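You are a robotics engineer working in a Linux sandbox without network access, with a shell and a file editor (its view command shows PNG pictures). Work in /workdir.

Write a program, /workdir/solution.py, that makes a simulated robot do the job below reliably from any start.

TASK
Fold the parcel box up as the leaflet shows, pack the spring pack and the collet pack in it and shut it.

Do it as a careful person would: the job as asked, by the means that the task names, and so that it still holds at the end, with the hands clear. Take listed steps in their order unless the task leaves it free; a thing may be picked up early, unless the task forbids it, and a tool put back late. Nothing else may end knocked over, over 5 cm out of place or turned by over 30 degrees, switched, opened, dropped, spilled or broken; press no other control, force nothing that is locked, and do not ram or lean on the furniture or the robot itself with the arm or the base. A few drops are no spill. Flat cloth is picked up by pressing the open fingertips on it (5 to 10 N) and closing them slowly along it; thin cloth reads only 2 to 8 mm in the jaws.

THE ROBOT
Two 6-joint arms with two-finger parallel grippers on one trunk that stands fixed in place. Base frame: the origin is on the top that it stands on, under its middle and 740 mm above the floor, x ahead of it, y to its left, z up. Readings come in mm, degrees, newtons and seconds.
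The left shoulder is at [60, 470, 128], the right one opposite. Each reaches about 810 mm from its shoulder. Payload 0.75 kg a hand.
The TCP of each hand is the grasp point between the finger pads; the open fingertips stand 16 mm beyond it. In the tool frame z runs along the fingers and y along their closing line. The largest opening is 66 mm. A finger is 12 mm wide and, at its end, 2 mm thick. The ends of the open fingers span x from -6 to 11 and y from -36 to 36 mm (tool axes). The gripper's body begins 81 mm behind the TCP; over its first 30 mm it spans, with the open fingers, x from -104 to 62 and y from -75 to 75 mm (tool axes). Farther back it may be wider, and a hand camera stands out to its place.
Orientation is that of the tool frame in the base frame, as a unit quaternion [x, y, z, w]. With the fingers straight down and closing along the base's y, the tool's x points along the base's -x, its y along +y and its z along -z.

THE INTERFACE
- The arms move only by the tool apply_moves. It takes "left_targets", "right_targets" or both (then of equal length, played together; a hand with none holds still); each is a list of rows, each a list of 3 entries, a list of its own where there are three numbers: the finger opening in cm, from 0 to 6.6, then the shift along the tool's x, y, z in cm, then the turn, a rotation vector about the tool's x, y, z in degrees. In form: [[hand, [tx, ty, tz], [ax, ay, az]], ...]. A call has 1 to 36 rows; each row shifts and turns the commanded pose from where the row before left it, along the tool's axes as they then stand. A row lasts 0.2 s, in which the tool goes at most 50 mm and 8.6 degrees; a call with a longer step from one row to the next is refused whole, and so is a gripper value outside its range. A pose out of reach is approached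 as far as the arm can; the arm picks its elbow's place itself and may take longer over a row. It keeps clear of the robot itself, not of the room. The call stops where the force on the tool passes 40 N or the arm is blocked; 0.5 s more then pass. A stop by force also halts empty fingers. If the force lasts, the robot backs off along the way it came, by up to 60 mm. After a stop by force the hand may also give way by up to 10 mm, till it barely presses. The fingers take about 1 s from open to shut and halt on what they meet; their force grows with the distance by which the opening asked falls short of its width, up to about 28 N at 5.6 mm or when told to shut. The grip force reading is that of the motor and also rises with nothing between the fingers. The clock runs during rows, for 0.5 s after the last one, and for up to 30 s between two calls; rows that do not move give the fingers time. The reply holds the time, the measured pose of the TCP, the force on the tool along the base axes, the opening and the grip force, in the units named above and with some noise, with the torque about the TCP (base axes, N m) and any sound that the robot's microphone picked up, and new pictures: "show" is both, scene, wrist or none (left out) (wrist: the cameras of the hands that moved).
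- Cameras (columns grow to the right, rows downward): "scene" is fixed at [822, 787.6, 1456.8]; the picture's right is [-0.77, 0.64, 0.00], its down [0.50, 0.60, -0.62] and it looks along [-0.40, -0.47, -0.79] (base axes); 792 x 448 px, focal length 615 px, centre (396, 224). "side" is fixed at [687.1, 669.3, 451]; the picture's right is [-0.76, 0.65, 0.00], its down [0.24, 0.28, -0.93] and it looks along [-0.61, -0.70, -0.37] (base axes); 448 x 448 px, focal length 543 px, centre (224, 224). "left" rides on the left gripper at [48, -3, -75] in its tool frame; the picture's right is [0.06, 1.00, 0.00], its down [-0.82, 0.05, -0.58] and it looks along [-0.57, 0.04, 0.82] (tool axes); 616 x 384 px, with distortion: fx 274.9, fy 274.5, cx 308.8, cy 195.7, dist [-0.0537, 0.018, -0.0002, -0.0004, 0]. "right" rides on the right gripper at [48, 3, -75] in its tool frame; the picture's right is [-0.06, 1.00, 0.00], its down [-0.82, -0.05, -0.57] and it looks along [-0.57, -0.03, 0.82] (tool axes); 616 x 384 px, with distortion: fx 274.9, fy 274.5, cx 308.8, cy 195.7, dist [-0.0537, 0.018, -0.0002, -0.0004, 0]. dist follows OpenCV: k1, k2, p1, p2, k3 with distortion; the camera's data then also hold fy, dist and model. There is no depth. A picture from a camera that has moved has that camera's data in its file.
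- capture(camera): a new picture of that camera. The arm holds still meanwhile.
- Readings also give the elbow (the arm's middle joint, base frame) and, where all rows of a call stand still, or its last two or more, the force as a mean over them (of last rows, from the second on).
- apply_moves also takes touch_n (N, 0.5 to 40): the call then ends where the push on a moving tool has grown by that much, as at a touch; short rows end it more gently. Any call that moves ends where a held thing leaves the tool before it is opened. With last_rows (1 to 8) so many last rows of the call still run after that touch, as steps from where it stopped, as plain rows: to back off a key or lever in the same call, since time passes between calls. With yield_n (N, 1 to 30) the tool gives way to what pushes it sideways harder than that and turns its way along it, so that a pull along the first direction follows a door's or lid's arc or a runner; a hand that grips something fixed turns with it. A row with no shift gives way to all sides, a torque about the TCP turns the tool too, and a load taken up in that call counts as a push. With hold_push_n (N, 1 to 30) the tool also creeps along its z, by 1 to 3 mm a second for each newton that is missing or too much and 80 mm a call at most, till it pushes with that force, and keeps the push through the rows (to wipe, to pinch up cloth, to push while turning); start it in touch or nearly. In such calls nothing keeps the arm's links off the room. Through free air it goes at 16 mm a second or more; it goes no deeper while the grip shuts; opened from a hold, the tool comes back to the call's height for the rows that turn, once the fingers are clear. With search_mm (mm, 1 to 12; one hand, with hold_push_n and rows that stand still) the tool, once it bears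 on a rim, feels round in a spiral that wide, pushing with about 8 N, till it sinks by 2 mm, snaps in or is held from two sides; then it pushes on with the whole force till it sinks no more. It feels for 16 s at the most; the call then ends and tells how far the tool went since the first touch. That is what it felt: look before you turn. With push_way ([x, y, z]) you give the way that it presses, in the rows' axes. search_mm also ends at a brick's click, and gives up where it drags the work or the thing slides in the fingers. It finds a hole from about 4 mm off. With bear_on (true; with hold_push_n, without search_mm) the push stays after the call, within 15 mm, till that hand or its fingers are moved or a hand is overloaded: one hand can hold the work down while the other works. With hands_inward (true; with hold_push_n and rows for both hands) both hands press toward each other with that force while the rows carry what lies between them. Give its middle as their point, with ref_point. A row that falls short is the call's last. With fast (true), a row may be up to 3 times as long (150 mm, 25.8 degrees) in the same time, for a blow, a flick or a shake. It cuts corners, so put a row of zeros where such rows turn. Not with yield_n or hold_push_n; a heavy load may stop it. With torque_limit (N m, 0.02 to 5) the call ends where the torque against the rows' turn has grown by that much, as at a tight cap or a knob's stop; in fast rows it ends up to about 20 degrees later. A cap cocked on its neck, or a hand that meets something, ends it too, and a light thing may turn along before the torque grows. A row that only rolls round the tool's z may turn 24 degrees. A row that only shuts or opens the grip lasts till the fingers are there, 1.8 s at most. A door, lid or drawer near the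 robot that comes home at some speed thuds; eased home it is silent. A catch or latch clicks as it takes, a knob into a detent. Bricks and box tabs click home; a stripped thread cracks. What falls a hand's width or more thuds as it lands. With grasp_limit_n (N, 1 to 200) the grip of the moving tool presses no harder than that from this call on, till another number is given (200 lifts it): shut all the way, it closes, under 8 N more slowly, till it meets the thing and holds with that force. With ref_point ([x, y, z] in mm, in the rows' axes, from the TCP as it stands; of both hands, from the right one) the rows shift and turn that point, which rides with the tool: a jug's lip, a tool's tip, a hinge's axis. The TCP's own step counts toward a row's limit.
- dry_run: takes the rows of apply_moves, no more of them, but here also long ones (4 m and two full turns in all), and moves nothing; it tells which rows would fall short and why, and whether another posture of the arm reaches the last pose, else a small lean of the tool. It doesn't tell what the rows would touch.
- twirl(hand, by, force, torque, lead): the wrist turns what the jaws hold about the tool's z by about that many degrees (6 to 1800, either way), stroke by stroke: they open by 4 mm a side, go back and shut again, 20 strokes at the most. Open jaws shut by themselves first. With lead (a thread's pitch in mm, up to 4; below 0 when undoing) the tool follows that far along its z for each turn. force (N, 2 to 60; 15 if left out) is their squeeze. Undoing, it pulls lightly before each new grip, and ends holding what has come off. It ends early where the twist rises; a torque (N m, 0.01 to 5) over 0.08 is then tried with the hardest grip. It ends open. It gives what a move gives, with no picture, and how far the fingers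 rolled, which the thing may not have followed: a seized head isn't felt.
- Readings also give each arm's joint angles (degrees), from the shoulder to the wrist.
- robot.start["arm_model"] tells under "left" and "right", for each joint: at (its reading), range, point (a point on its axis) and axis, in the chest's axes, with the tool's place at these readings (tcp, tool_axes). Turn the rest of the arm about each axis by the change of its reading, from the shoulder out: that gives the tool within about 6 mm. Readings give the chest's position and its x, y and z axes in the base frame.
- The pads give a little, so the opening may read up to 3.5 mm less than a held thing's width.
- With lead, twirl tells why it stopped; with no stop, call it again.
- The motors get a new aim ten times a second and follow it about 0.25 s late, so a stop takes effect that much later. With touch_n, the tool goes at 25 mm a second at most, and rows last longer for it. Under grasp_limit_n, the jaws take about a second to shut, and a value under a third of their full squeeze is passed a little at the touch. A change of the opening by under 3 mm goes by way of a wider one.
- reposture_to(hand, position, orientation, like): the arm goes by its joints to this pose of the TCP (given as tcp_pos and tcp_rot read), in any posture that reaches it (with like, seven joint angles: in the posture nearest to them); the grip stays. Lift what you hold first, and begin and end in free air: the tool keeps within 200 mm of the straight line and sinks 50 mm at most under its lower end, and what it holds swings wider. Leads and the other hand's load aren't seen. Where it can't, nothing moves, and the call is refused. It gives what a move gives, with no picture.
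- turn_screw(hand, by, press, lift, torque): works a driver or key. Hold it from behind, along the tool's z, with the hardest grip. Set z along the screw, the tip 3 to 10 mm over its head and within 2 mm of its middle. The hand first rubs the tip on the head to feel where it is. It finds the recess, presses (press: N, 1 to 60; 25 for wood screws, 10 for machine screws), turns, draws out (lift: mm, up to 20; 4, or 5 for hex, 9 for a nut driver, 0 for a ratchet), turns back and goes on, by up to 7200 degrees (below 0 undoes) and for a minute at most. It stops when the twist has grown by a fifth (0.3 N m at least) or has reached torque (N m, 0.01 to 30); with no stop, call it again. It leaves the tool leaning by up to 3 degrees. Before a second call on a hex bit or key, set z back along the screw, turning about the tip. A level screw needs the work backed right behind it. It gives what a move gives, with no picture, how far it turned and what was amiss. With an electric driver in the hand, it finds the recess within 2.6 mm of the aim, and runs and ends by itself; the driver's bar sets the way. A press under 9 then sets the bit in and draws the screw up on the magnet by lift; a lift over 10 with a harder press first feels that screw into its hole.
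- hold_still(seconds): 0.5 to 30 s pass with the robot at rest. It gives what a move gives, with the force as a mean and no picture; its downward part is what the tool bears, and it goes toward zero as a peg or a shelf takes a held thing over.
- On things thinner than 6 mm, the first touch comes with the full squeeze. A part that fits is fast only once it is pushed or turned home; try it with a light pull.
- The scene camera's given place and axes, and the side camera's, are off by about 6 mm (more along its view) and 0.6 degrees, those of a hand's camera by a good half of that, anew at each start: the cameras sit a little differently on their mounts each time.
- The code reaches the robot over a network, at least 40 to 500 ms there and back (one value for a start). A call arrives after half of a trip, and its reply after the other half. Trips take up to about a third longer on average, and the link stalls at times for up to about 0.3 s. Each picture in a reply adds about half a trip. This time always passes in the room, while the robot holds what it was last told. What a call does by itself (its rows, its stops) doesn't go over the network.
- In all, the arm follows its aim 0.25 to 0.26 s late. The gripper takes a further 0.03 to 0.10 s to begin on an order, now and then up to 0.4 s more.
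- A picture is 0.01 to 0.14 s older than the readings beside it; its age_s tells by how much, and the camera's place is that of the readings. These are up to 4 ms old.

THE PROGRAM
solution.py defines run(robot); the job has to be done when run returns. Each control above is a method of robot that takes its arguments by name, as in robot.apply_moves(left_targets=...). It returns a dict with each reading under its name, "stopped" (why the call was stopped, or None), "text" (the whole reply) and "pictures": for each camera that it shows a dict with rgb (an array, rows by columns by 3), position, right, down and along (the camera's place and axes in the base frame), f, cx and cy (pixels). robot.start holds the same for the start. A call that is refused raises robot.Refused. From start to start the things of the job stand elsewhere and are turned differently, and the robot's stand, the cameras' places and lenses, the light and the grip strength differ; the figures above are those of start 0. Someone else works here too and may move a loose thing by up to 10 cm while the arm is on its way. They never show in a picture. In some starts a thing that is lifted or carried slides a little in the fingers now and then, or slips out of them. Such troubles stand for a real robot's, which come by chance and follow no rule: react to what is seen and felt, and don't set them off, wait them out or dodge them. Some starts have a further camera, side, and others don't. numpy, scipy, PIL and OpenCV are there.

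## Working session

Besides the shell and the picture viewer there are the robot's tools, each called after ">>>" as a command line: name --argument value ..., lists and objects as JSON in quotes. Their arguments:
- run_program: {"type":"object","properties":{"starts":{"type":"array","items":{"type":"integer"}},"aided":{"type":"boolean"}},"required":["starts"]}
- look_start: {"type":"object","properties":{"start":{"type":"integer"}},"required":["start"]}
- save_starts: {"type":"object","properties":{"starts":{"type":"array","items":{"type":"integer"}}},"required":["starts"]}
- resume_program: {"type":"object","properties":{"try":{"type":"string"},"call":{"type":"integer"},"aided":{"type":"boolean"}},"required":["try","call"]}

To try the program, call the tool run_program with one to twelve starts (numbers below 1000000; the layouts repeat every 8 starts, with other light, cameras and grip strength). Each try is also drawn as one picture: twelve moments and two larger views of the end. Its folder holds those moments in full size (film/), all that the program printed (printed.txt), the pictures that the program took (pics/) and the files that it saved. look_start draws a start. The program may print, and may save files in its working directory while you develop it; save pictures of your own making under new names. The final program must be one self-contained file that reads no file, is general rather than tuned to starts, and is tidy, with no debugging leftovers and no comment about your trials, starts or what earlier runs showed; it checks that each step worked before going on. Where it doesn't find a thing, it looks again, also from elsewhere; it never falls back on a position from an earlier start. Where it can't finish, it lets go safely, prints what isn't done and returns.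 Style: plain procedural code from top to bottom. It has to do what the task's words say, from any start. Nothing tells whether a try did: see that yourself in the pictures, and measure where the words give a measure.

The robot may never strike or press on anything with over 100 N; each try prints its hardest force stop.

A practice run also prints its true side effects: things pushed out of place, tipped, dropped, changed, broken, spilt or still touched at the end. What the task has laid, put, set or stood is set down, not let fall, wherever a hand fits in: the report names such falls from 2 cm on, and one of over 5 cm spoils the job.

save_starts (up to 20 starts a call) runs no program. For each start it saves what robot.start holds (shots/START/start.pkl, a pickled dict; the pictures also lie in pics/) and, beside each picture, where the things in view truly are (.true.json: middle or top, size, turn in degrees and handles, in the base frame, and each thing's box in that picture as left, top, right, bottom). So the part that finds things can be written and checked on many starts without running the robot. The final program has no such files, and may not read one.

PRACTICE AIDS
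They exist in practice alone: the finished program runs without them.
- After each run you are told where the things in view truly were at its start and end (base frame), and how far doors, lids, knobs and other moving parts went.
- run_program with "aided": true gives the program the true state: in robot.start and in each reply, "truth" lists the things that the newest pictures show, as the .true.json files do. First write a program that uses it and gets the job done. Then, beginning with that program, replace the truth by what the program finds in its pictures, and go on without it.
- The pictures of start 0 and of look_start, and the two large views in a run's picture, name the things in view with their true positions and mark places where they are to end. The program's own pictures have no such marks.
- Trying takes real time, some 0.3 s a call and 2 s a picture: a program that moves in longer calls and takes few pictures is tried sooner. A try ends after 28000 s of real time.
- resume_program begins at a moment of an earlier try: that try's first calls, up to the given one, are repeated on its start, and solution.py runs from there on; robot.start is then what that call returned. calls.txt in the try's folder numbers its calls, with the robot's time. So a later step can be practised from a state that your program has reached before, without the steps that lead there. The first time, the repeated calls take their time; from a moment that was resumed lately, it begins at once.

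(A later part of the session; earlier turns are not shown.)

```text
truly, parts that move: parcel box lid flap turns from 90 (shut) to 0 (open) degrees: 0 at the start, -13.6 to 129.1 on the way, 88.7 at the end; parcel box left lid wing turns from 90 (shut) to 0 (open) degrees: 0 at the start, 0 to 108.8 on the way, 88 at the end; parcel box lid turns from 90 (shut) to 0 (open) degrees: -0 at the start, -2.2 to 91.6 on the way, 91.6 at the end; parcel box right lid wing turns from 90 (shut) to 0 (open) degrees: 0 at the start, 0 to 113.1 on the way, 88 at the end; parcel box left front ear turns from 90 (shut) to 0 (open) degrees: -0 at the start, -1.3 to 141.1 on the way, 89.6 at the end; parcel box inner wall turns from 90 (shut) to 0 (open) degrees: -0 at the start, -2.2 to 100.2 on the way, 95.1 at the end; parcel box left back ear turns from 90 (shut) to 0 (open) degrees: 0 at the start, -2.6 to 138.3 on the way, 90 at the end; parcel box back wall turns from 90 (shut) to 0 (open) degrees: -0 at the start, -0.3 to 90.5 on the way, 90.4 at the end
The box is folded, packed and shut.

start 61: the program ran to its end; ended at 973 s after 349 calls; force stops 0; side effects: none; picture: runs/063_start61/film.png
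truly, at the start (base frame, mm): parcel box middle [212.0, 14.0, 2.0], turned -169.0 degrees; spring pack middle [4.0, 331.0, 9.0], turned 149.0 degrees; parcel box inside top [212.0, 12.0, 3.0], turned -169.0 degrees; collet pack middle [189.0, 345.0, 9.0], turned -164.0 degrees; parcel box lid flap middle [280.0, -334.0, 2.0], turned to 0.0 degrees (shut 90.0, open 0.0); parcel box left lid wing middle [364.0, -206.0, 2.0], turned to 0.0 degrees (shut 90.0, open 0.0); parcel box lid middle [258.0, -223.0, 2.0], turned to 0.0 degrees (shut 90.0, open 0.0); parcel box right lid wing middle [153.0, -247.0, 2.0], turned to 0.0 degrees (shut 90.0, open 0.0); parcel box left front ear middle [304.0, 157.0, 2.0], turned to -0.0 degrees (shut 90.0, open 0.0); parcel box inner wall middle [177.0, 193.0, 2.0], turned to -0.0 degrees (shut 90.0, open 0.0); parcel box left back ear middle [351.0, -84.0, 2.0], turned to 0.0 degrees (shut 90.0, open 0.0); parcel box back wall middle [235.0, -107.0, 2.0], turned to -0.0 degrees (shut 90.0, open 0.0); parcel box wall top middle [182.0, 164.0, 2.0], turned to -0.0 degrees (shut 90.0, open 0.0)
truly, at the end (base frame, mm): parcel box middle [239.0, 83.0, 2.0], turned -174.0 degrees; spring pack middle [244.0, 50.0, 12.0], turned -175.0 degrees; parcel box inside top [240.0, 81.0, 3.0], turned -174.0 degrees; collet pack middle [237.0, 117.0, 12.0], turned -174.0 degrees; parcel box wall top middle [230.0, 176.0, 55.0], turned to 82.6 degrees (shut 90.0, open 0.0); parcel box front wall middle [230.0, 179.0, 28.0], turned to 89.5 degrees (shut 90.0, open 0.0); parcel box inner wall middle [231.0, 172.0, 29.0], turned to 96.6 degrees (shut 90.0, open 0.0); parcel box left front ear middle [292.0, 182.0, 28.0], turned to 89.6 degrees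 (shut 90.0, open 0.0); parcel box lid flap middle [231.0, 169.0, 27.0], turned to 89.2 degrees (shut 90.0, open 0.0); parcel box back wall middle [249.0, -13.0, 28.0], turned to 90.4 degrees (shut 90.0, open 0.0); parcel box left back ear middle [311.0, -4.0, 28.0], turned to 90.0 degrees (shut 90.0, open 0.0); parcel box right front ear middle [168.0, 170.0, 28.0], turned to 89.6 degrees (shut 90.0, open 0.0); parcel box right back ear middle [186.0, -16.0, 28.0], turned to 90.0 degrees (shut 90.0, open 0.0); parcel box lid middle [240.0, 78.0, 52.0], turned to 91.2 degrees (shut 90.0, open 0.0); parcel box left lid wing middle [327.0, 90.0, 31.0], turned to 88.0 degrees (shut 90.0, open 0.0); parcel box left side middle [331.0, 92.0, 28.0], turned to 89.4 degrees (shut 90.0, open 0.0)
truly, parts that move: parcel box lid flap turns from 90 (shut) to 0 (open) degrees: 0 at the start, -9.1 to 123.4 on the way, 89.2 at the end; parcel box left lid wing turns from 90 (shut) to 0 (open) degrees: 0 at the start, 0 to 107.7 on the way, 88 at the end; parcel box lid turns from 90 (shut) to 0 (open) degrees: 0 at the start, -1.5 to 91.2 on the way, 91.2 at the end; parcel box right lid wing turns from 90 (shut) to 0 (open) degrees: 0 at the start, 0 to 113.3 on the way, 88 at the end; parcel box left front ear turns from 90 (shut) to 0 (open) degrees: -0 at the start, -0.7 to 138.4 on the way, 89.6 at the end; parcel box inner wall turns from 90 (shut) to 0 (open) degrees: -0 at the start, -0 to 110.5 on the way, 96.6 at the end; parcel box left back ear turns from 90 (shut) to 0 (open) degrees: 0 at the start, -0.8 to 138.2 on the way, 90 at the end; parcel box back wall turns from 90 (shut) to 0 (open) degrees: -0 at the start, -0.4 to 90.5 on the way, 90.4 at the end
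The box is folded, packed and shut.

start 62: the program ran to its end; ended at 937 s after 351 calls; force stops 0; side effects: none; picture: runs/063_start62/film.png
truly, at the start (base frame, mm): parcel box middle [201.0, 37.0, 2.0], turned -166.0 degrees; spring pack middle [-2.0, 275.0, 9.0], turned 139.0 degrees; parcel box inside top [202.0, 35.0, 3.0], turned -166.0 degrees; collet pack middle [223.0, 327.0, 9.0], turned 151.0 degrees; parcel box left side middle [316.0, 65.0, 2.0], turned to 0.0 degrees (shut 90.0, open 0.0); parcel box left back ear middle [345.0, -54.0, 2.0], turned to 0.0 degrees (shut 90.0, open 0.0); parcel box back wall middle [230.0, -83.0, 2.0], turned to -0.0 degrees (shut 90.0, open 0.0); parcel box left front ear middle [287.0, 184.0, 2.0], turned to -0.0 degrees (shut 90.0, open 0.0); parcel box left lid wing middle [364.0, -175.0, 2.0], turned to 0.0 degrees (shut 90.0, open 0.0); parcel box front wall middle [172.0, 157.0, 2.0], turned to -0.0 degrees (shut 90.0, open 0.0); parcel box lid middle [258.0, -197.0, 2.0], turned to 0.0 degrees (shut 90.0, open 0.0); parcel box right side middle [86.0, 9.0, 2.0], turned to 0.0 degrees (shut 90.0, open 0.0); parcel box right back ear middle [116.0, -110.0, 2.0], turned to 0.0 degrees (shut 90.0, open 0.0); parcel box wall top middle [165.0, 186.0, 2.0], turned to -0.0 degrees (shut 90.0, open 0.0); parcel box inner wall middle [158.0, 214.0, 2.0], turned to -0.0 degrees (shut 90.0, open 0.0); parcel box right front ear middle [57.0, 128.0, 2.0], turned to -0.0 degrees (shut 90.0, open 0.0)
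truly, at the end (base frame, mm): parcel box middle [236.0, 80.0, 2.0], turned -176.0 degrees; spring pack middle [237.0, 44.0, 12.0], turned -177.0 degrees; parcel box inside top [236.0, 78.0, 3.0], turned -176.0 degrees; collet pack middle [233.0, 111.0, 12.0], turned -176.0 degrees; parcel box wall top middle [230.0, 173.0, 55.0], turned to 82.3 degrees (shut 90.0, open 0.0); parcel box front wall middle [229.0, 176.0, 28.0], turned to 89.5 degrees (shut 90.0, open 0.0); parcel box inner wall middle [230.0, 169.0, 29.0], turned to 96.9 degrees (shut 90.0, open 0.0); parcel box left front ear middle [292.0, 177.0, 28.0], turned to 89.6 degrees (shut 90.0, open 0.0); parcel box lid flap middle [230.0, 166.0, 27.0], turned to 89.2 degrees (shut 90.0, open 0.0); parcel box back wall middle [242.0, -17.0, 28.0], turned to 90.4 degrees (shut 90.0, open 0.0); parcel box left back ear middle [304.0, -9.0, 28.0], turned to 90.0 degrees (shut 90.0, open 0.0); parcel box right front ear middle [167.0, 169.0, 28.0], turned to 89.6 degrees (shut 90.0, open 0.0); parcel box right back ear middle [180.0, -18.0, 28.0], turned to 90.0 degrees (shut 90.0, open 0.0); parcel box lid middle [236.0, 75.0, 52.0], turned to 91.1 degrees (shut 90.0, open 0.0); parcel box left lid wing middle [323.0, 84.0, 31.0], turned to 88.0 degrees (shut 90.0, open 0.0); parcel box left side middle [327.0, 86.0, 28.0], turned to 89.4 degrees (shut 90.0, open 0.0)
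truly, parts that move: parcel box left side turns from 90 (shut) to 0 (open) degrees: 0 at the start, 0 to 91.5 on the way, 89.4 at the end; parcel box left back ear turns from 90 (shut) to 0 (open) degrees: 0 at the start, -0.8 to 137.7 on the way, 90 at the end; parcel box back wall turns from 90 (shut) to 0 (open) degrees: -0 at the start, -0.3 to 90.5 on the way, 90.4 at the end; parcel box left front ear turns from 90 (shut) to 0 (open) degrees: -0 at the start, -0.8 to 140.1 on the way, 89.6 at the end; parcel box left lid wing turns from 90 (shut) to 0 (open) degrees: 0 at the start, 0 to 107.8 on the way, 88 at the end; parcel box front wall turns from 90 (shut) to 0 (open) degrees: -0 at the start, -2.4 to 96.6 on the way, 89.5 at the end; parcel box lid turns from 90 (shut) to 0 (open) degrees: 0 at the start, -2.7 to 91.1 on the way, 91.1 at the end; parcel box right side turns from 90 (shut) to 0 (open) degrees: 0 at the start, 0 to 91.5 on the way, 89.4 at the end
The box is folded, packed and shut.

start 63: the program ran to its end; ended at 955 s after 368 calls; force stops 0; side effects: none; picture: runs/063_start63/film.png
truly, at the start (base frame, mm): parcel box middle [158.0, 7.0, 2.0], turned -3.0 degrees; spring pack middle [270.0, -292.0, 9.0], turned -15.0 degrees; parcel box inside top [158.0, 8.0, 3.0], turned -3.0 degrees; collet pack middle [35.0, -340.0, 9.0], turned 22.0 degrees; parcel box lid flap middle [173.0, 361.0, 2.0], turned to 0.0 degrees (shut 90.0, open 0.0); parcel box right lid wing middle [276.0, 246.0, 2.0], turned to 0.0 degrees (shut 90.0, open 0.0); parcel box lid middle [168.0, 248.0, 2.0], turned to 0.0 degrees (shut 90.0, open 0.0); parcel box right back ear middle [281.0, 124.0, 2.0], turned to 0.0 degrees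 (shut 90.0, open 0.0); parcel box left lid wing middle [61.0, 256.0, 2.0], turned to 0.0 degrees (shut 90.0, open 0.0)
truly, at the end (base frame, mm): parcel box middle [232.0, -79.0, 2.0], turned -4.0 degrees; spring pack middle [233.0, -45.0, 12.0], turned -4.0 degrees; parcel box inside top [232.0, -78.0, 3.0], turned -4.0 degrees; collet pack middle [229.0, -113.0, 12.0], turned -4.0 degrees; parcel box wall top middle [225.0, -173.0, 55.0], turned to 84.9 degrees (shut 90.0, open 0.0); parcel box front wall middle [225.0, -176.0, 28.0], turned to 89.5 degrees (shut 90.0, open 0.0); parcel box inner wall middle [225.0, -169.0, 29.0], turned to 94.3 degrees (shut 90.0, open 0.0); parcel box right front ear middle [287.0, -177.0, 28.0], turned to 89.6 degrees (shut 90.0, open 0.0); parcel box lid flap middle [226.0, -166.0, 27.0], turned to 89.1 degrees (shut 90.0, open 0.0); parcel box back wall middle [239.0, 17.0, 28.0], turned to 90.4 degrees (shut 90.0, open 0.0); parcel box right back ear middle [301.0, 9.0, 28.0], turned to 90.0 degrees (shut 90.0, open 0.0); parcel box left front ear middle [163.0, -168.0, 28.0], turned to 89.6 degrees (shut 90.0, open 0.0); parcel box left back ear middle [176.0, 18.0, 28.0], turned to 90.0 degrees (shut 90.0, open 0.0); parcel box lid middle [232.0, -75.0, 52.0], turned to 91.2 degrees (shut 90.0, open 0.0); parcel box right lid wing middle [320.0, -84.0, 31.0], turned to 88.0 degrees (shut 90.0, open 0.0); parcel box right side middle [323.0, -86.0, 28.0], turned to 89.4 degrees (shut 90.0, open 0.0)
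truly, parts that move: parcel box lid flap turns from 90 (shut) to 0 (open) degrees: 0 at the start, -10.6 to 123.9 on the way, 89.1 at the end; parcel box right lid wing turns from 90 (shut) to 0 (open) degrees: 0 at the start, -0.1 to 108.3 on the way, 88 at the end; parcel box lid turns from 90 (shut) to 0 (open) degrees: 0 at the start, -1.8 to 91.2 on the way, 91.2 at the end; parcel box right back ear turns from 90 (shut) to 0 (open) degrees: 0 at the start, -1.4 to 139.8 on the way, 90 at the end; parcel box left lid wing turns from 90 (shut) to 0 (open) degrees: 0 at the start, 0 to 113.1 on the way, 88 at the end; parcel box inner wall turns from 90 (shut) to 0 (open) degrees: -0 at the start, -3 to 100 on the way, 94.3 at the end; parcel box back wall turns from 90 (shut) to 0 (open) degrees: -0 at the start, -0.9 to 90.5 on the way, 90.4 at the end; parcel box wall top turns from 90 (shut) to 0 (open) degrees: -0 at the start, -0.5 to 97.3 on the way, 84.9 at the end
Trouble with packing the collet pack: stopped in row 8 (right hand): the held thing left the tool; the commanded pose is now the measured one.
The box is folded, packed and shut.

start 64: the program ran to its end; ended at 926 s after 337 calls; force stops 0; side effects: none; picture: runs/063_start64/film.png
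truly, at the start (base frame, mm): parcel box middle [166.0, -2.0, 2.0], turned 174.0 degrees; spring pack middle [79.0, 306.0, 9.0], turned -155.0 degrees; parcel box inside top [165.0, -4.0, 3.0], turned 174.0 degrees; collet pack middle [216.0, 252.0, 9.0], turned 161.0 degrees; parcel box left lid wing middle [249.0, -256.0, 2.0], turned to 0.0 degrees (shut 90.0, open 0.0); parcel box lid flap middle [130.0, -355.0, 2.0], turned to 0.0 degrees (shut 90.0, open 0.0); parcel box inner wall middle [184.0, 180.0, 2.0], turned to -0.0 degrees (shut 90.0, open 0.0); parcel box left front ear middle [295.0, 108.0, 2.0], turned to -0.0 degrees (shut 90.0, open 0.0); parcel box lid middle [142.0, -242.0, 2.0], turned to 0.0 degrees (shut 90.0, open 0.0); parcel box wall top middle [181.0, 150.0, 2.0], turned to -0.0 degrees (shut 90.0, open 0.0); parcel box left back ear middle [271.0, -136.0, 2.0], turned to 0.0 degrees (shut 90.0, open 0.0); parcel box front wall middle [178.0, 121.0, 2.0], turned to -0.0 degrees (shut 90.0, open 0.0)
truly, at the end (base frame, mm): parcel box middle [227.0, 75.0, 2.0], turned -174.0 degrees; spring pack middle [231.0, 41.0, 12.0], turned -175.0 degrees; parcel box inside top [227.0, 73.0, 3.0], turned -174.0 degrees; collet pack middle [223.0, 109.0, 12.0], turned -174.0 degrees; parcel box wall top middle [218.0, 168.0, 55.0], turned to 84.3 degrees (shut 90.0, open 0.0); parcel box front wall middle [217.0, 171.0, 28.0], turned to 89.5 degrees (shut 90.0, open 0.0); parcel box inner wall middle [218.0, 164.0, 29.0], turned to 94.9 degrees (shut 90.0, open 0.0); parcel box left front ear middle [280.0, 174.0, 28.0], turned to 89.6 degrees (shut 90.0, open 0.0); parcel box lid flap middle [218.0, 161.0, 27.0], turned to 89.1 degrees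 (shut 90.0, open 0.0); parcel box back wall middle [237.0, -21.0, 28.0], turned to 90.5 degrees (shut 90.0, open 0.0); parcel box left back ear middle [298.0, -11.0, 28.0], turned to 90.0 degrees (shut 90.0, open 0.0); parcel box right front ear middle [155.0, 162.0, 28.0], turned to 89.6 degrees (shut 90.0, open 0.0); parcel box right back ear middle [174.0, -24.0, 28.0], turned to 90.0 degrees (shut 90.0, open 0.0); parcel box lid middle [227.0, 71.0, 52.0], turned to 91.2 degrees (shut 90.0, open 0.0); parcel box left lid wing middle [314.0, 82.0, 31.0], turned to 88.0 degrees (shut 90.0, open 0.0); parcel box left side middle [318.0, 84.0, 28.0], turned to 89.4 degrees (shut 90.0, open 0.0)
truly, parts that move: parcel box left lid wing turns from 90 (shut) to 0 (open) degrees: 0 at the start, 0 to 108.8 on the way, 88 at the end; parcel box lid flap turns from 90 (shut) to 0 (open) degrees: 0 at the start, -11.2 to 124.8 on the way, 89.1 at the end; parcel box inner wall turns from 90 (shut) to 0 (open) degrees: -0 at the start, -0 to 100.4 on the way, 94.9 at the end; parcel box left front ear turns from 90 (shut) to 0 (open) degrees: -0 at the start, -1.2 to 139.7 on the way, 89.6 at the end; parcel box lid turns from 90 (shut) to 0 (open) degrees: 0 at the start, -1.5 to 91.2 on the way, 91.2 at the end; parcel box wall top turns from 90 (shut) to 0 (open) degrees: -0 at the start, -0.5 to 97.4 on the way, 84.3 at the end; parcel box left back ear turns from 90 (shut) to 0 (open) degrees: 0 at the start, -1.2 to 139.4 on the way, 90 at the end; parcel box front wall turns from 90 (shut) to 0 (open) degrees: -0 at the start, -0.1 to 97.7 on the way, 89.5 at the end
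The box is folded, packed and shut.

start 65: the program ran to its end; ended at 967 s after 340 calls; force stops 0; side effects: none; picture: runs/063_start65/film.png
truly, at the start (base frame, mm): parcel box middle [255.0, -3.0, 2.0], turned -167.0 degrees; spring pack middle [13.0, 286.0, 9.0], turned 165.0 degrees; parcel box inside top [255.0, -5.0, 3.0], turned -167.0 degrees; collet pack middle [231.0, 302.0, 9.0], turned -177.0 degrees; parcel box left side middle [370.0, 24.0, 2.0], turned to 0.0 degrees (shut 90.0, open 0.0); parcel box back wall middle [283.0, -123.0, 2.0], turned to -0.0 degrees (shut 90.0, open 0.0); parcel box front wall middle [226.0, 117.0, 2.0], turned to -0.0 degrees (shut 90.0, open 0.0); parcel box left back ear middle [398.0, -95.0, 2.0], turned to 0.0 degrees (shut 90.0, open 0.0); parcel box left front ear middle [341.0, 143.0, 2.0], turned to -0.0 degrees (shut 90.0, open 0.0); parcel box right side middle [140.0, -31.0, 2.0], turned to 0.0 degrees (shut 90.0, open 0.0); parcel box wall top middle [219.0, 146.0, 2.0], turned to -0.0 degrees (shut 90.0, open 0.0); parcel box inner wall middle [212.0, 174.0, 2.0], turned to -0.0 degrees (shut 90.0, open 0.0); parcel box right back ear middle [168.0, -150.0, 2.0], turned to 0.0 degrees (shut 90.0, open 0.0); parcel box right front ear middle [112.0, 89.0, 2.0], turned to -0.0 degrees (shut 90.0, open 0.0); parcel box lid middle [311.0, -238.0, 2.0], turned to 0.0 degrees (shut 90.0, open 0.0); parcel box left lid wing middle [417.0, -216.0, 2.0], turned to 0.0 degrees (shut 90.0, open 0.0)
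truly, at the end (base frame, mm): parcel box middle [239.0, 74.0, 2.0], turned -175.0 degrees; spring pack middle [242.0, 40.0, 12.0], turned -175.0 degrees; parcel box inside top [240.0, 72.0, 3.0], turned -175.0 degrees; collet pack middle [236.0, 106.0, 12.0], turned -174.0 degrees; parcel box wall top middle [231.0, 167.0, 55.0], turned to 83.0 degrees (shut 90.0, open 0.0); parcel box front wall middle [231.0, 170.0, 28.0], turned to 89.5 degrees (shut 90.0, open 0.0); parcel box inner wall middle [232.0, 163.0, 29.0], turned to 96.2 degrees (shut 90.0, open 0.0); parcel box lid flap middle [232.0, 160.0, 29.0], turned to 89.7 degrees (shut 90.0, open 0.0); parcel box left front ear middle [294.0, 172.0, 28.0], turned to 89.6 degrees (shut 90.0, open 0.0); parcel box back wall middle [248.0, -22.0, 28.0], turned to 90.5 degrees (shut 90.0, open 0.0); parcel box left back ear middle [310.0, -14.0, 28.0], turned to 90.0 degrees (shut 90.0, open 0.0); parcel box right front ear middle [169.0, 162.0, 28.0], turned to 89.6 degrees (shut 90.0, open 0.0); parcel box right back ear middle [185.0, -24.0, 28.0], turned to 90.0 degrees (shut 90.0, open 0.0); parcel box lid middle [240.0, 69.0, 53.0], turned to 90.7 degrees (shut 90.0, open 0.0); parcel box left lid wing middle [327.0, 80.0, 32.0], turned to 88.0 degrees (shut 90.0, open 0.0); parcel box left side middle [331.0, 82.0, 28.0], turned to 89.3 degrees (shut 90.0, open 0.0)
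truly, parts that move: parcel box left side turns from 90 (shut) to 0 (open) degrees: 0 at the start, 0 to 91.5 on the way, 89.3 at the end; parcel box back wall turns from 90 (shut) to 0 (open) degrees: -0 at the start, -0.7 to 90.5 on the way, 90.5 at the end; parcel box front wall turns from 90 (shut) to 0 (open) degrees: -0 at the start, -0 to 97 on the way, 89.5 at the end; parcel box left back ear turns from 90 (shut) to 0 (open) degrees: 0 at the start, -0.9 to 139.6 on the way, 90 at the end; parcel box left front ear turns from 90 (shut) to 0 (open) degrees: -0 at the start, -0.9 to 138.5 on the way, 89.6 at the end; parcel box right side turns from 90 (shut) to 0 (open) degrees: 0 at the start, 0 to 91.5 on the way, 89.3 at the end; parcel box wall top turns from 90 (shut) to 0 (open) degrees: -0 at the start, -0.3 to 98.4 on the way, 83 at the end; parcel box inner wall turns from 90 (shut) to 0 (open) degrees: -0 at the start, -0 to 110.5 on the way, 96.2 at the end
The box is folded, packed and shut.

start 66: the program ran to its end; ended at 938 s after 325 calls; force stops 0; side effects: none; picture: runs/063_start66/film.png
truly, at the start (base frame, mm): parcel box middle [190.0, -6.0, 2.0], turned 177.0 degrees; spring pack middle [42.0, 240.0, 9.0], turned -176.0 degrees; parcel box inside top [190.0, -8.0, 3.0], turned 177.0 degrees; collet pack middle [198.0, 307.0, 9.0], turned -153.0 degrees; parcel box left lid wing middle [284.0, -257.0, 2.0], turned to 0.0 degrees (shut 90.0, open 0.0); parcel box lid flap middle [170.0, -360.0, 2.0], turned to 0.0 degrees (shut 90.0, open 0.0); parcel box inner wall middle [201.0, 176.0, 2.0], turned to -0.0 degrees (shut 90.0, open 0.0); parcel box wall top middle [199.0, 147.0, 2.0], turned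 to -0.0 degrees (shut 90.0, open 0.0); parcel box left front ear middle [315.0, 110.0, 2.0], turned to -0.0 degrees (shut 90.0, open 0.0); parcel box front wall middle [197.0, 117.0, 2.0], turned to -0.0 degrees (shut 90.0, open 0.0); parcel box lid middle [176.0, -247.0, 2.0], turned to 0.0 degrees (shut 90.0, open 0.0); parcel box left back ear middle [301.0, -135.0, 2.0], turned to 0.0 degrees (shut 90.0, open 0.0); parcel box right front ear middle [79.0, 123.0, 2.0], turned to -0.0 degrees (shut 90.0, open 0.0); parcel box right lid wing middle [68.0, -244.0, 2.0], turned to 0.0 degrees (shut 90.0, open 0.0)
truly, at the end (base frame, mm): parcel box middle [234.0, 77.0, 2.0], turned -175.0 degrees; spring pack middle [238.0, 43.0, 12.0], turned -175.0 degrees; parcel box inside top [234.0, 75.0, 3.0], turned -175.0 degrees; collet pack middle [230.0, 109.0, 12.0], turned -175.0 degrees; parcel box wall top middle [225.0, 170.0, 55.0], turned to 84.4 degrees (shut 90.0, open 0.0); parcel box front wall middle [225.0, 174.0, 28.0], turned to 89.5 degrees (shut 90.0, open 0.0); parcel box inner wall middle [226.0, 166.0, 29.0], turned to 94.8 degrees (shut 90.0, open 0.0); parcel box back wall middle [242.0, -19.0, 28.0], turned to 90.4 degrees (shut 90.0, open 0.0); parcel box left front ear middle [287.0, 176.0, 28.0], turned to 89.6 degrees (shut 90.0, open 0.0); parcel box lid flap middle [226.0, 163.0, 27.0], turned to 89.1 degrees (shut 90.0, open 0.0); parcel box left back ear middle [304.0, -10.0, 28.0], turned to 90.0 degrees (shut 90.0, open 0.0); parcel box right front ear middle [163.0, 165.0, 28.0], turned to 89.6 degrees (shut 90.0, open 0.0); parcel box right back ear middle [180.0, -21.0, 28.0], turned to 90.0 degrees (shut 90.0, open 0.0); parcel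 box lid middle [234.0, 73.0, 52.0], turned to 91.2 degrees (shut 90.0, open 0.0); parcel box left lid wing middle [321.0, 83.0, 31.0], turned to 88.0 degrees (shut 90.0, open 0.0); parcel box left side middle [325.0, 85.0, 28.0], turned to 89.4 degrees (shut 90.0, open 0.0)
truly, parts that move: parcel box left lid wing turns from 90 (shut) to 0 (open) degrees: 0 at the start, 0 to 108.3 on the way, 88 at the end; parcel box lid flap turns from 90 (shut) to 0 (open) degrees: 0 at the start, -12.8 to 124.9 on the way, 89.1 at the end; parcel box inner wall turns from 90 (shut) to 0 (open) degrees: -0 at the start, -0 to 100.1 on the way, 94.8 at the end; parcel box wall top turns from 90 (shut) to 0 (open) degrees: -0 at the start, -0.4 to 97.2 on the way, 84.4 at the end; parcel box left front ear turns from 90 (shut) to 0 (open) degrees: -0 at the start, -1.2 to 139.7 on the way, 89.6 at the end; parcel box front wall turns from 90 (shut) to 0 (open) degrees: -0 at the start, -0.1 to 91.7 on the way, 89.5 at the end; parcel box lid turns from 90 (shut) to 0 (open) degrees: 0 at the start, -1.5 to 91.2 on the way, 91.2 at the end; parcel box left back ear turns from 90 (shut) to 0 (open) degrees: 0 at the start, -1.4 to 139.8 on the way, 90 at the end
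The box is folded, packed and shut.

start 67: the program ran to its end; ended at 980 s after 348 calls; force stops 0; side effects: none; picture: runs/063_start67/film.png
truly, at the start (base frame, mm): parcel box middle [211.0, -2.0, 2.0], turned 173.0 degrees; spring pack middle [67.0, 313.0, 9.0], turned -155.0 degrees; parcel box inside top [210.0, -4.0, 3.0], turned 173.0 degrees; collet pack middle [200.0, 322.0, 9.0], turned -144.0 degrees; parcel box left side middle [328.0, -17.0, 2.0], turned to 0.0 degrees (shut 90.0, open 0.0); parcel box left front ear middle [343.0, 105.0, 2.0], turned to -0.0 degrees (shut 90.0, open 0.0); parcel box left back ear middle [312.0, -138.0, 2.0], turned to 0.0 degrees (shut 90.0, open 0.0); parcel box front wall middle [226.0, 120.0, 2.0], turned to -0.0 degrees (shut 90.0, open 0.0); parcel box back wall middle [195.0, -124.0, 2.0], turned to -0.0 degrees (shut 90.0, open 0.0); parcel box wall top middle [230.0, 150.0, 2.0], turned to -0.0 degrees (shut 90.0, open 0.0); parcel box inner wall middle [234.0, 179.0, 2.0], turned to -0.0 degrees (shut 90.0, open 0.0); parcel box right side middle [93.0, 13.0, 2.0], turned to 0.0 degrees (shut 90.0, open 0.0); parcel box right front ear middle [109.0, 134.0, 2.0], turned to -0.0 degrees (shut 90.0, open 0.0); parcel box right back ear middle [78.0, -109.0, 2.0], turned to 0.0 degrees (shut 90.0, open 0.0); parcel box left lid wing middle [287.0, -258.0, 2.0], turned to 0.0 degrees (shut 90.0, open 0.0); parcel box lid middle [180.0, -241.0, 2.0], turned to 0.0 degrees (shut 90.0, open 0.0)
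truly, at the end (base frame, mm): parcel box middle [239.0, 76.0, 2.0], turned -176.0 degrees; spring pack middle [242.0, 43.0, 12.0], turned -176.0 degrees; parcel box inside top [239.0, 74.0, 3.0], turned -176.0 degrees; collet pack middle [235.0, 109.0, 12.0], turned -177.0 degrees; parcel box wall top middle [232.0, 169.0, 55.0], turned to 84.1 degrees (shut 90.0, open 0.0); parcel box front wall middle [231.0, 172.0, 28.0], turned to 89.5 degrees (shut 90.0, open 0.0); parcel box back wall middle [246.0, -20.0, 28.0], turned to 90.4 degrees (shut 90.0, open 0.0); parcel box inner wall middle [232.0, 165.0, 29.0], turned to 95.1 degrees (shut 90.0, open 0.0); parcel box left front ear middle [294.0, 174.0, 28.0], turned to 89.6 degrees (shut 90.0, open 0.0); parcel box lid flap middle [232.0, 162.0, 27.0], turned to 89.1 degrees (shut 90.0, open 0.0); parcel box left back ear middle [308.0, -12.0, 28.0], turned to 90.0 degrees (shut 90.0, open 0.0); parcel box right front ear middle [169.0, 164.0, 28.0], turned to 89.6 degrees (shut 90.0, open 0.0); parcel box right back ear middle [184.0, -22.0, 28.0], turned to 90.0 degrees (shut 90.0, open 0.0); parcel box lid middle [239.0, 71.0, 52.0], turned to 91.2 degrees (shut 90.0, open 0.0); parcel box left lid wing middle [326.0, 81.0, 31.0], turned to 88.0 degrees (shut 90.0, open 0.0); parcel box left side middle [330.0, 83.0, 28.0], turned to 89.4 degrees (shut 90.0, open 0.0)
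truly, parts that move: parcel box left side turns from 90 (shut) to 0 (open) degrees: 0 at the start, 0 to 91.5 on the way, 89.4 at the end; parcel box left front ear turns from 90 (shut) to 0 (open) degrees: -0 at the start, -1.1 to 139.4 on the way, 89.6 at the end; parcel box left back ear turns from 90 (shut) to 0 (open) degrees: 0 at the start, -1.1 to 139.7 on the way, 90 at the end; parcel box front wall turns from 90 (shut) to 0 (open) degrees: -0 at the start, -0.1 to 95.5 on the way, 89.5 at the end; parcel box back wall turns from 90 (shut) to 0 (open) degrees: -0 at the start, -0.5 to 90.5 on the way, 90.4 at the end; parcel box wall top turns from 90 (shut) to 0 (open) degrees: -0 at the start, -0.5 to 97.3 on the way, 84.1 at the end; parcel box inner wall turns from 90 (shut) to 0 (open) degrees: -0 at the start, -0 to 100.3 on the way, 95.1 at the end; parcel box right side turns from 90 (shut) to 0 (open) degrees: 0 at the start, 0 to 91.5 on the way, 89.4 at the end
The box is folded, packed and shut.

start 68: the program ran to its end; ended at 1020 s after 366 calls; force stops 0; side effects: none; picture: runs/063_start68/film.png
truly, at the start (base frame, mm): parcel box middle [203.0, -36.0, 2.0], turned -164.0 degrees; spring pack middle [49.0, 296.0, 9.0], turned 148.0 degrees; parcel box inside top [203.0, -37.0, 3.0], turned -164.0 degrees; collet pack middle [267.0, 272.0, 9.0], turned 178.0 degrees; parcel box left side middle [316.0, -3.0, 2.0], turned to 0.0 degrees (shut 90.0, open 0.0); parcel box left front ear middle [282.0, 115.0, 2.0], turned to -0.0 degrees (shut 90.0, open 0.0); parcel box left back ear middle [350.0, -120.0, 2.0], turned to 0.0 degrees (shut 90.0, open 0.0); parcel box front wall middle [169.0, 83.0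, 2.0], turned to -0.0 degrees (shut 90.0, open 0.0); parcel box wall top middle [160.0, 111.0, 2.0], turned to -0.0 degrees (shut 90.0, open 0.0); parcel box back wall middle [237.0, -154.0, 2.0], turned to -0.0 degrees (shut 90.0, open 0.0); parcel box inner wall middle [152.0, 140.0, 2.0], turned to -0.0 degrees (shut 90.0, open 0.0); parcel box right side middle [89.0, -69.0, 2.0], turned to 0.0 degrees (shut 90.0, open 0.0); parcel box right front ear middle [55.0, 49.0, 2.0], turned to -0.0 degrees (shut 90.0, open 0.0); parcel box right back ear middle [124.0, -186.0, 2.0], turned to 0.0 degrees (shut 90.0, open 0.0); parcel box left lid wing middle [375.0, -241.0, 2.0], turned to 0.0 degrees (shut 90.0, open 0.0); parcel box lid middle [270.0, -267.0, 2.0], turned to -0.0 degrees (shut 90.0, open 0.0)
truly, at the end (base frame, mm): parcel box middle [232.0, 83.0, 2.0], turned -175.0 degrees; spring pack middle [235.0, 48.0, 12.0], turned -175.0 degrees; parcel box inside top [232.0, 81.0, 3.0], turned -175.0 degrees; collet pack middle [230.0, 116.0, 12.0], turned -176.0 degrees; parcel box wall top middle [225.0, 176.0, 55.0], turned to 84.5 degrees (shut 90.0, open 0.0); parcel box front wall middle [224.0, 180.0, 28.0], turned to 89.5 degrees (shut 90.0, open 0.0); parcel box inner wall middle [225.0, 173.0, 29.0], turned to 94.7 degrees (shut 90.0, open 0.0); parcel box left front ear middle [287.0, 181.0, 28.0], turned to 89.6 degrees (shut 90.0, open 0.0); parcel box lid flap middle [225.0, 169.0, 26.0], turned to 88.7 degrees (shut 90.0, open 0.0); parcel box back wall middle [240.0, -13.0, 28.0], turned to 90.5 degrees (shut 90.0, open 0.0); parcel box left back ear middle [302.0, -5.0, 28.0], turned to 90.0 degrees (shut 90.0, open 0.0); parcel box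 right front ear middle [162.0, 171.0, 28.0], turned to 89.6 degrees (shut 90.0, open 0.0); parcel box right back ear middle [178.0, -15.0, 28.0], turned to 90.0 degrees (shut 90.0, open 0.0); parcel box lid middle [233.0, 79.0, 51.0], turned to 91.6 degrees (shut 90.0, open 0.0); parcel box left lid wing middle [320.0, 88.0, 30.0], turned to 88.0 degrees (shut 90.0, open 0.0); parcel box left side middle [324.0, 91.0, 28.0], turned to 89.4 degrees (shut 90.0, open 0.0)
truly, parts that move: parcel box left side turns from 90 (shut) to 0 (open) degrees: 0 at the start, 0 to 91.5 on the way, 89.4 at the end; parcel box left front ear turns from 90 (shut) to 0 (open) degrees: -0 at the start, -1.3 to 140.1 on the way, 89.6 at the end; parcel box left back ear turns from 90 (shut) to 0 (open) degrees: 0 at the start, -1.3 to 138.8 on the way, 90 at the end; parcel box front wall turns from 90 (shut) to 0 (open) degrees: -0 at the start, -1.2 to 95.7 on the way, 89.5 at the end; parcel box wall top turns from 90 (shut) to 0 (open) degrees: -0 at the start, -0.5 to 97.3 on the way, 84.5 at the end; parcel box back wall turns from 90 (shut) to 0 (open) degrees: -0 at the start, -0.8 to 90.5 on the way, 90.5 at the end; parcel box inner wall turns from 90 (shut) to 0 (open) degrees: -0 at the start, -2.8 to 100 on the way, 94.7 at the end; parcel box right side turns from 90 (shut) to 0 (open) degrees: 0 at the start, 0 to 91.5 on the way, 89.4 at the end
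The box is folded, packed and shut.

start 69: the program ran to its end; ended at 1208 s after 443 calls; force stops 0; side effects: none; picture: runs/063_start69/film.png
truly, at the start (base frame, mm): parcel box middle [212.0, 14.0, 2.0], turned -169.0 degrees; spring pack middle [4.0, 331.0, 9.0], turned 149.0 degrees; parcel box inside top [212.0, 12.0, 3.0], turned -169.0 degrees; collet pack middle [189.0, 345.0, 9.0], turned -164.0 degrees; parcel box lid flap middle [280.0, -334.0, 2.0], turned to 0.0 degrees (shut 90.0, open 0.0); parcel box left front ear middle [304.0, 157.0, 2.0], turned to -0.0 degrees (shut 90.0, open 0.0); parcel box left lid wing middle [364.0, -206.0, 2.0], turned to 0.0 degrees (shut 90.0, open 0.0); parcel box inner wall middle [177.0, 193.0, 2.0], turned to -0.0 degrees (shut 90.0, open 0.0); parcel box lid middle [258.0, -223.0, 2.0], turned to 0.0 degrees (shut 90.0, open 0.0); parcel box wall top middle [182.0, 164.0, 2.0], turned to -0.0 degrees (shut 90.0, open 0.0); parcel box front wall middle [188.0, 135.0, 2.0], turned to -0.0 degrees (shut 90.0, open 0.0); parcel box right lid wing middle [153.0, -247.0, 2.0], turned to 0.0 degrees (shut 90.0, open 0.0); parcel box left side middle [328.0, 36.0, 2.0], turned to 0.0 degrees (shut 90.0, open 0.0); parcel box left back ear middle [351.0, -84.0, 2.0], turned to 0.0 degrees (shut 90.0, open 0.0); parcel box right front ear middle [72.0, 111.0, 2.0], turned to -0.0 degrees (shut 90.0, open 0.0); parcel box back wall middle [235.0, -107.0, 2.0], turned to -0.0 degrees (shut 90.0, open 0.0)
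truly, at the end (base frame, mm): parcel box middle [232.0, 65.0, 2.0], turned -179.0 degrees; spring pack middle [233.0, 31.0, 12.0], turned -179.0 degrees; parcel box inside top [232.0, 63.0, 3.0], turned -179.0 degrees; collet pack middle [233.0, 97.0, 12.0], turned 180.0 degrees; parcel box lid flap middle [235.0, -163.0, 190.0], turned to 60.9 degrees (shut 90.0, open 0.0); parcel box lid middle [234.0, -129.0, 92.0], turned to 47.9 degrees (shut 90.0, open 0.0); parcel box left lid wing middle [334.0, -115.0, 104.0], turned to 54.1 degrees (shut 90.0, open 0.0); parcel box right lid wing middle [138.0, -116.0, 105.0], turned to 64.4 degrees (shut 90.0, open 0.0); parcel box wall top middle [231.0, 158.0, 55.0], turned to 85.7 degrees (shut 90.0, open 0.0); parcel box front wall middle [231.0, 162.0, 28.0], turned to 89.5 degrees (shut 90.0, open 0.0); parcel box inner wall middle [232.0, 155.0, 29.0], turned to 93.5 degrees (shut 90.0, open 0.0); parcel box left front ear middle [294.0, 159.0, 29.0], turned to 89.6 degrees (shut 90.0, open 0.0); parcel box left back ear middle [297.0, -36.0, 29.0], turned to 74.2 degrees (shut 90.0, open 0.0); parcel box right front ear middle [169.0, 158.0, 29.0], turned to 89.6 degrees (shut 90.0, open 0.0); parcel box back wall middle [234.0, -58.0, 7.0], turned to 12.2 degrees (shut 90.0, open 0.0); parcel box right back ear middle [170.0, -37.0, 29.0], turned to 74.2 degrees (shut 90.0, open 0.0)
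truly, parts that move: parcel box lid flap turns from 90 (shut) to 0 (open) degrees: 0 at the start, -12.4 to 119.4 on the way, 60.9 at the end; parcel box left front ear turns from 90 (shut) to 0 (open) degrees: -0 at the start, -0.9 to 139.7 on the way, 89.6 at the end; parcel box left lid wing turns from 90 (shut) to 0 (open) degrees: 0 at the start, -0.1 to 108.4 on the way, 54.1 at the end; parcel box inner wall turns from 90 (shut) to 0 (open) degrees: -0 at the start, -0 to 100.3 on the way, 93.5 at the end; parcel box lid turns from 90 (shut) to 0 (open) degrees: 0 at the start, -1.6 to 102.5 on the way, 47.9 at the end; parcel box wall top turns from 90 (shut) to 0 (open) degrees: -0 at the start, -0.4 to 97 on the way, 85.7 at the end; parcel box front wall turns from 90 (shut) to 0 (open) degrees: -0 at the start, -0.5 to 96.6 on the way, 89.5 at the end; parcel box right lid wing turns from 90 (shut) to 0 (open) degrees: 0 at the start, 0 to 109.6 on the way, 64.4 at the end
Giving up, as tucking the wings in keeps going wrong. Not done: tucking the wings in, shutting the lid.
```

```bash
cd /workdir; ls; ls runs | tail -30
```

```text
__pycache__
blank_avg.png
cache
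cal2.pkl
dev
keep
m.png
m2.png
pics
runs
shots
solution.py
start0
story.txt
055_start109
055_start110
055_start111
056_start43
057_start43
058_start43
059_start48
059_start49
059_start50
059_start51
059_start52
059_start53
059_start54
059_start55
060_start56
060_start57
061_start2
062_start53
063_start58
063_start59
063_start60
063_start61
063_start62
063_start63
063_start64
063_start65
063_start66
063_start67
063_start68
063_start69
```

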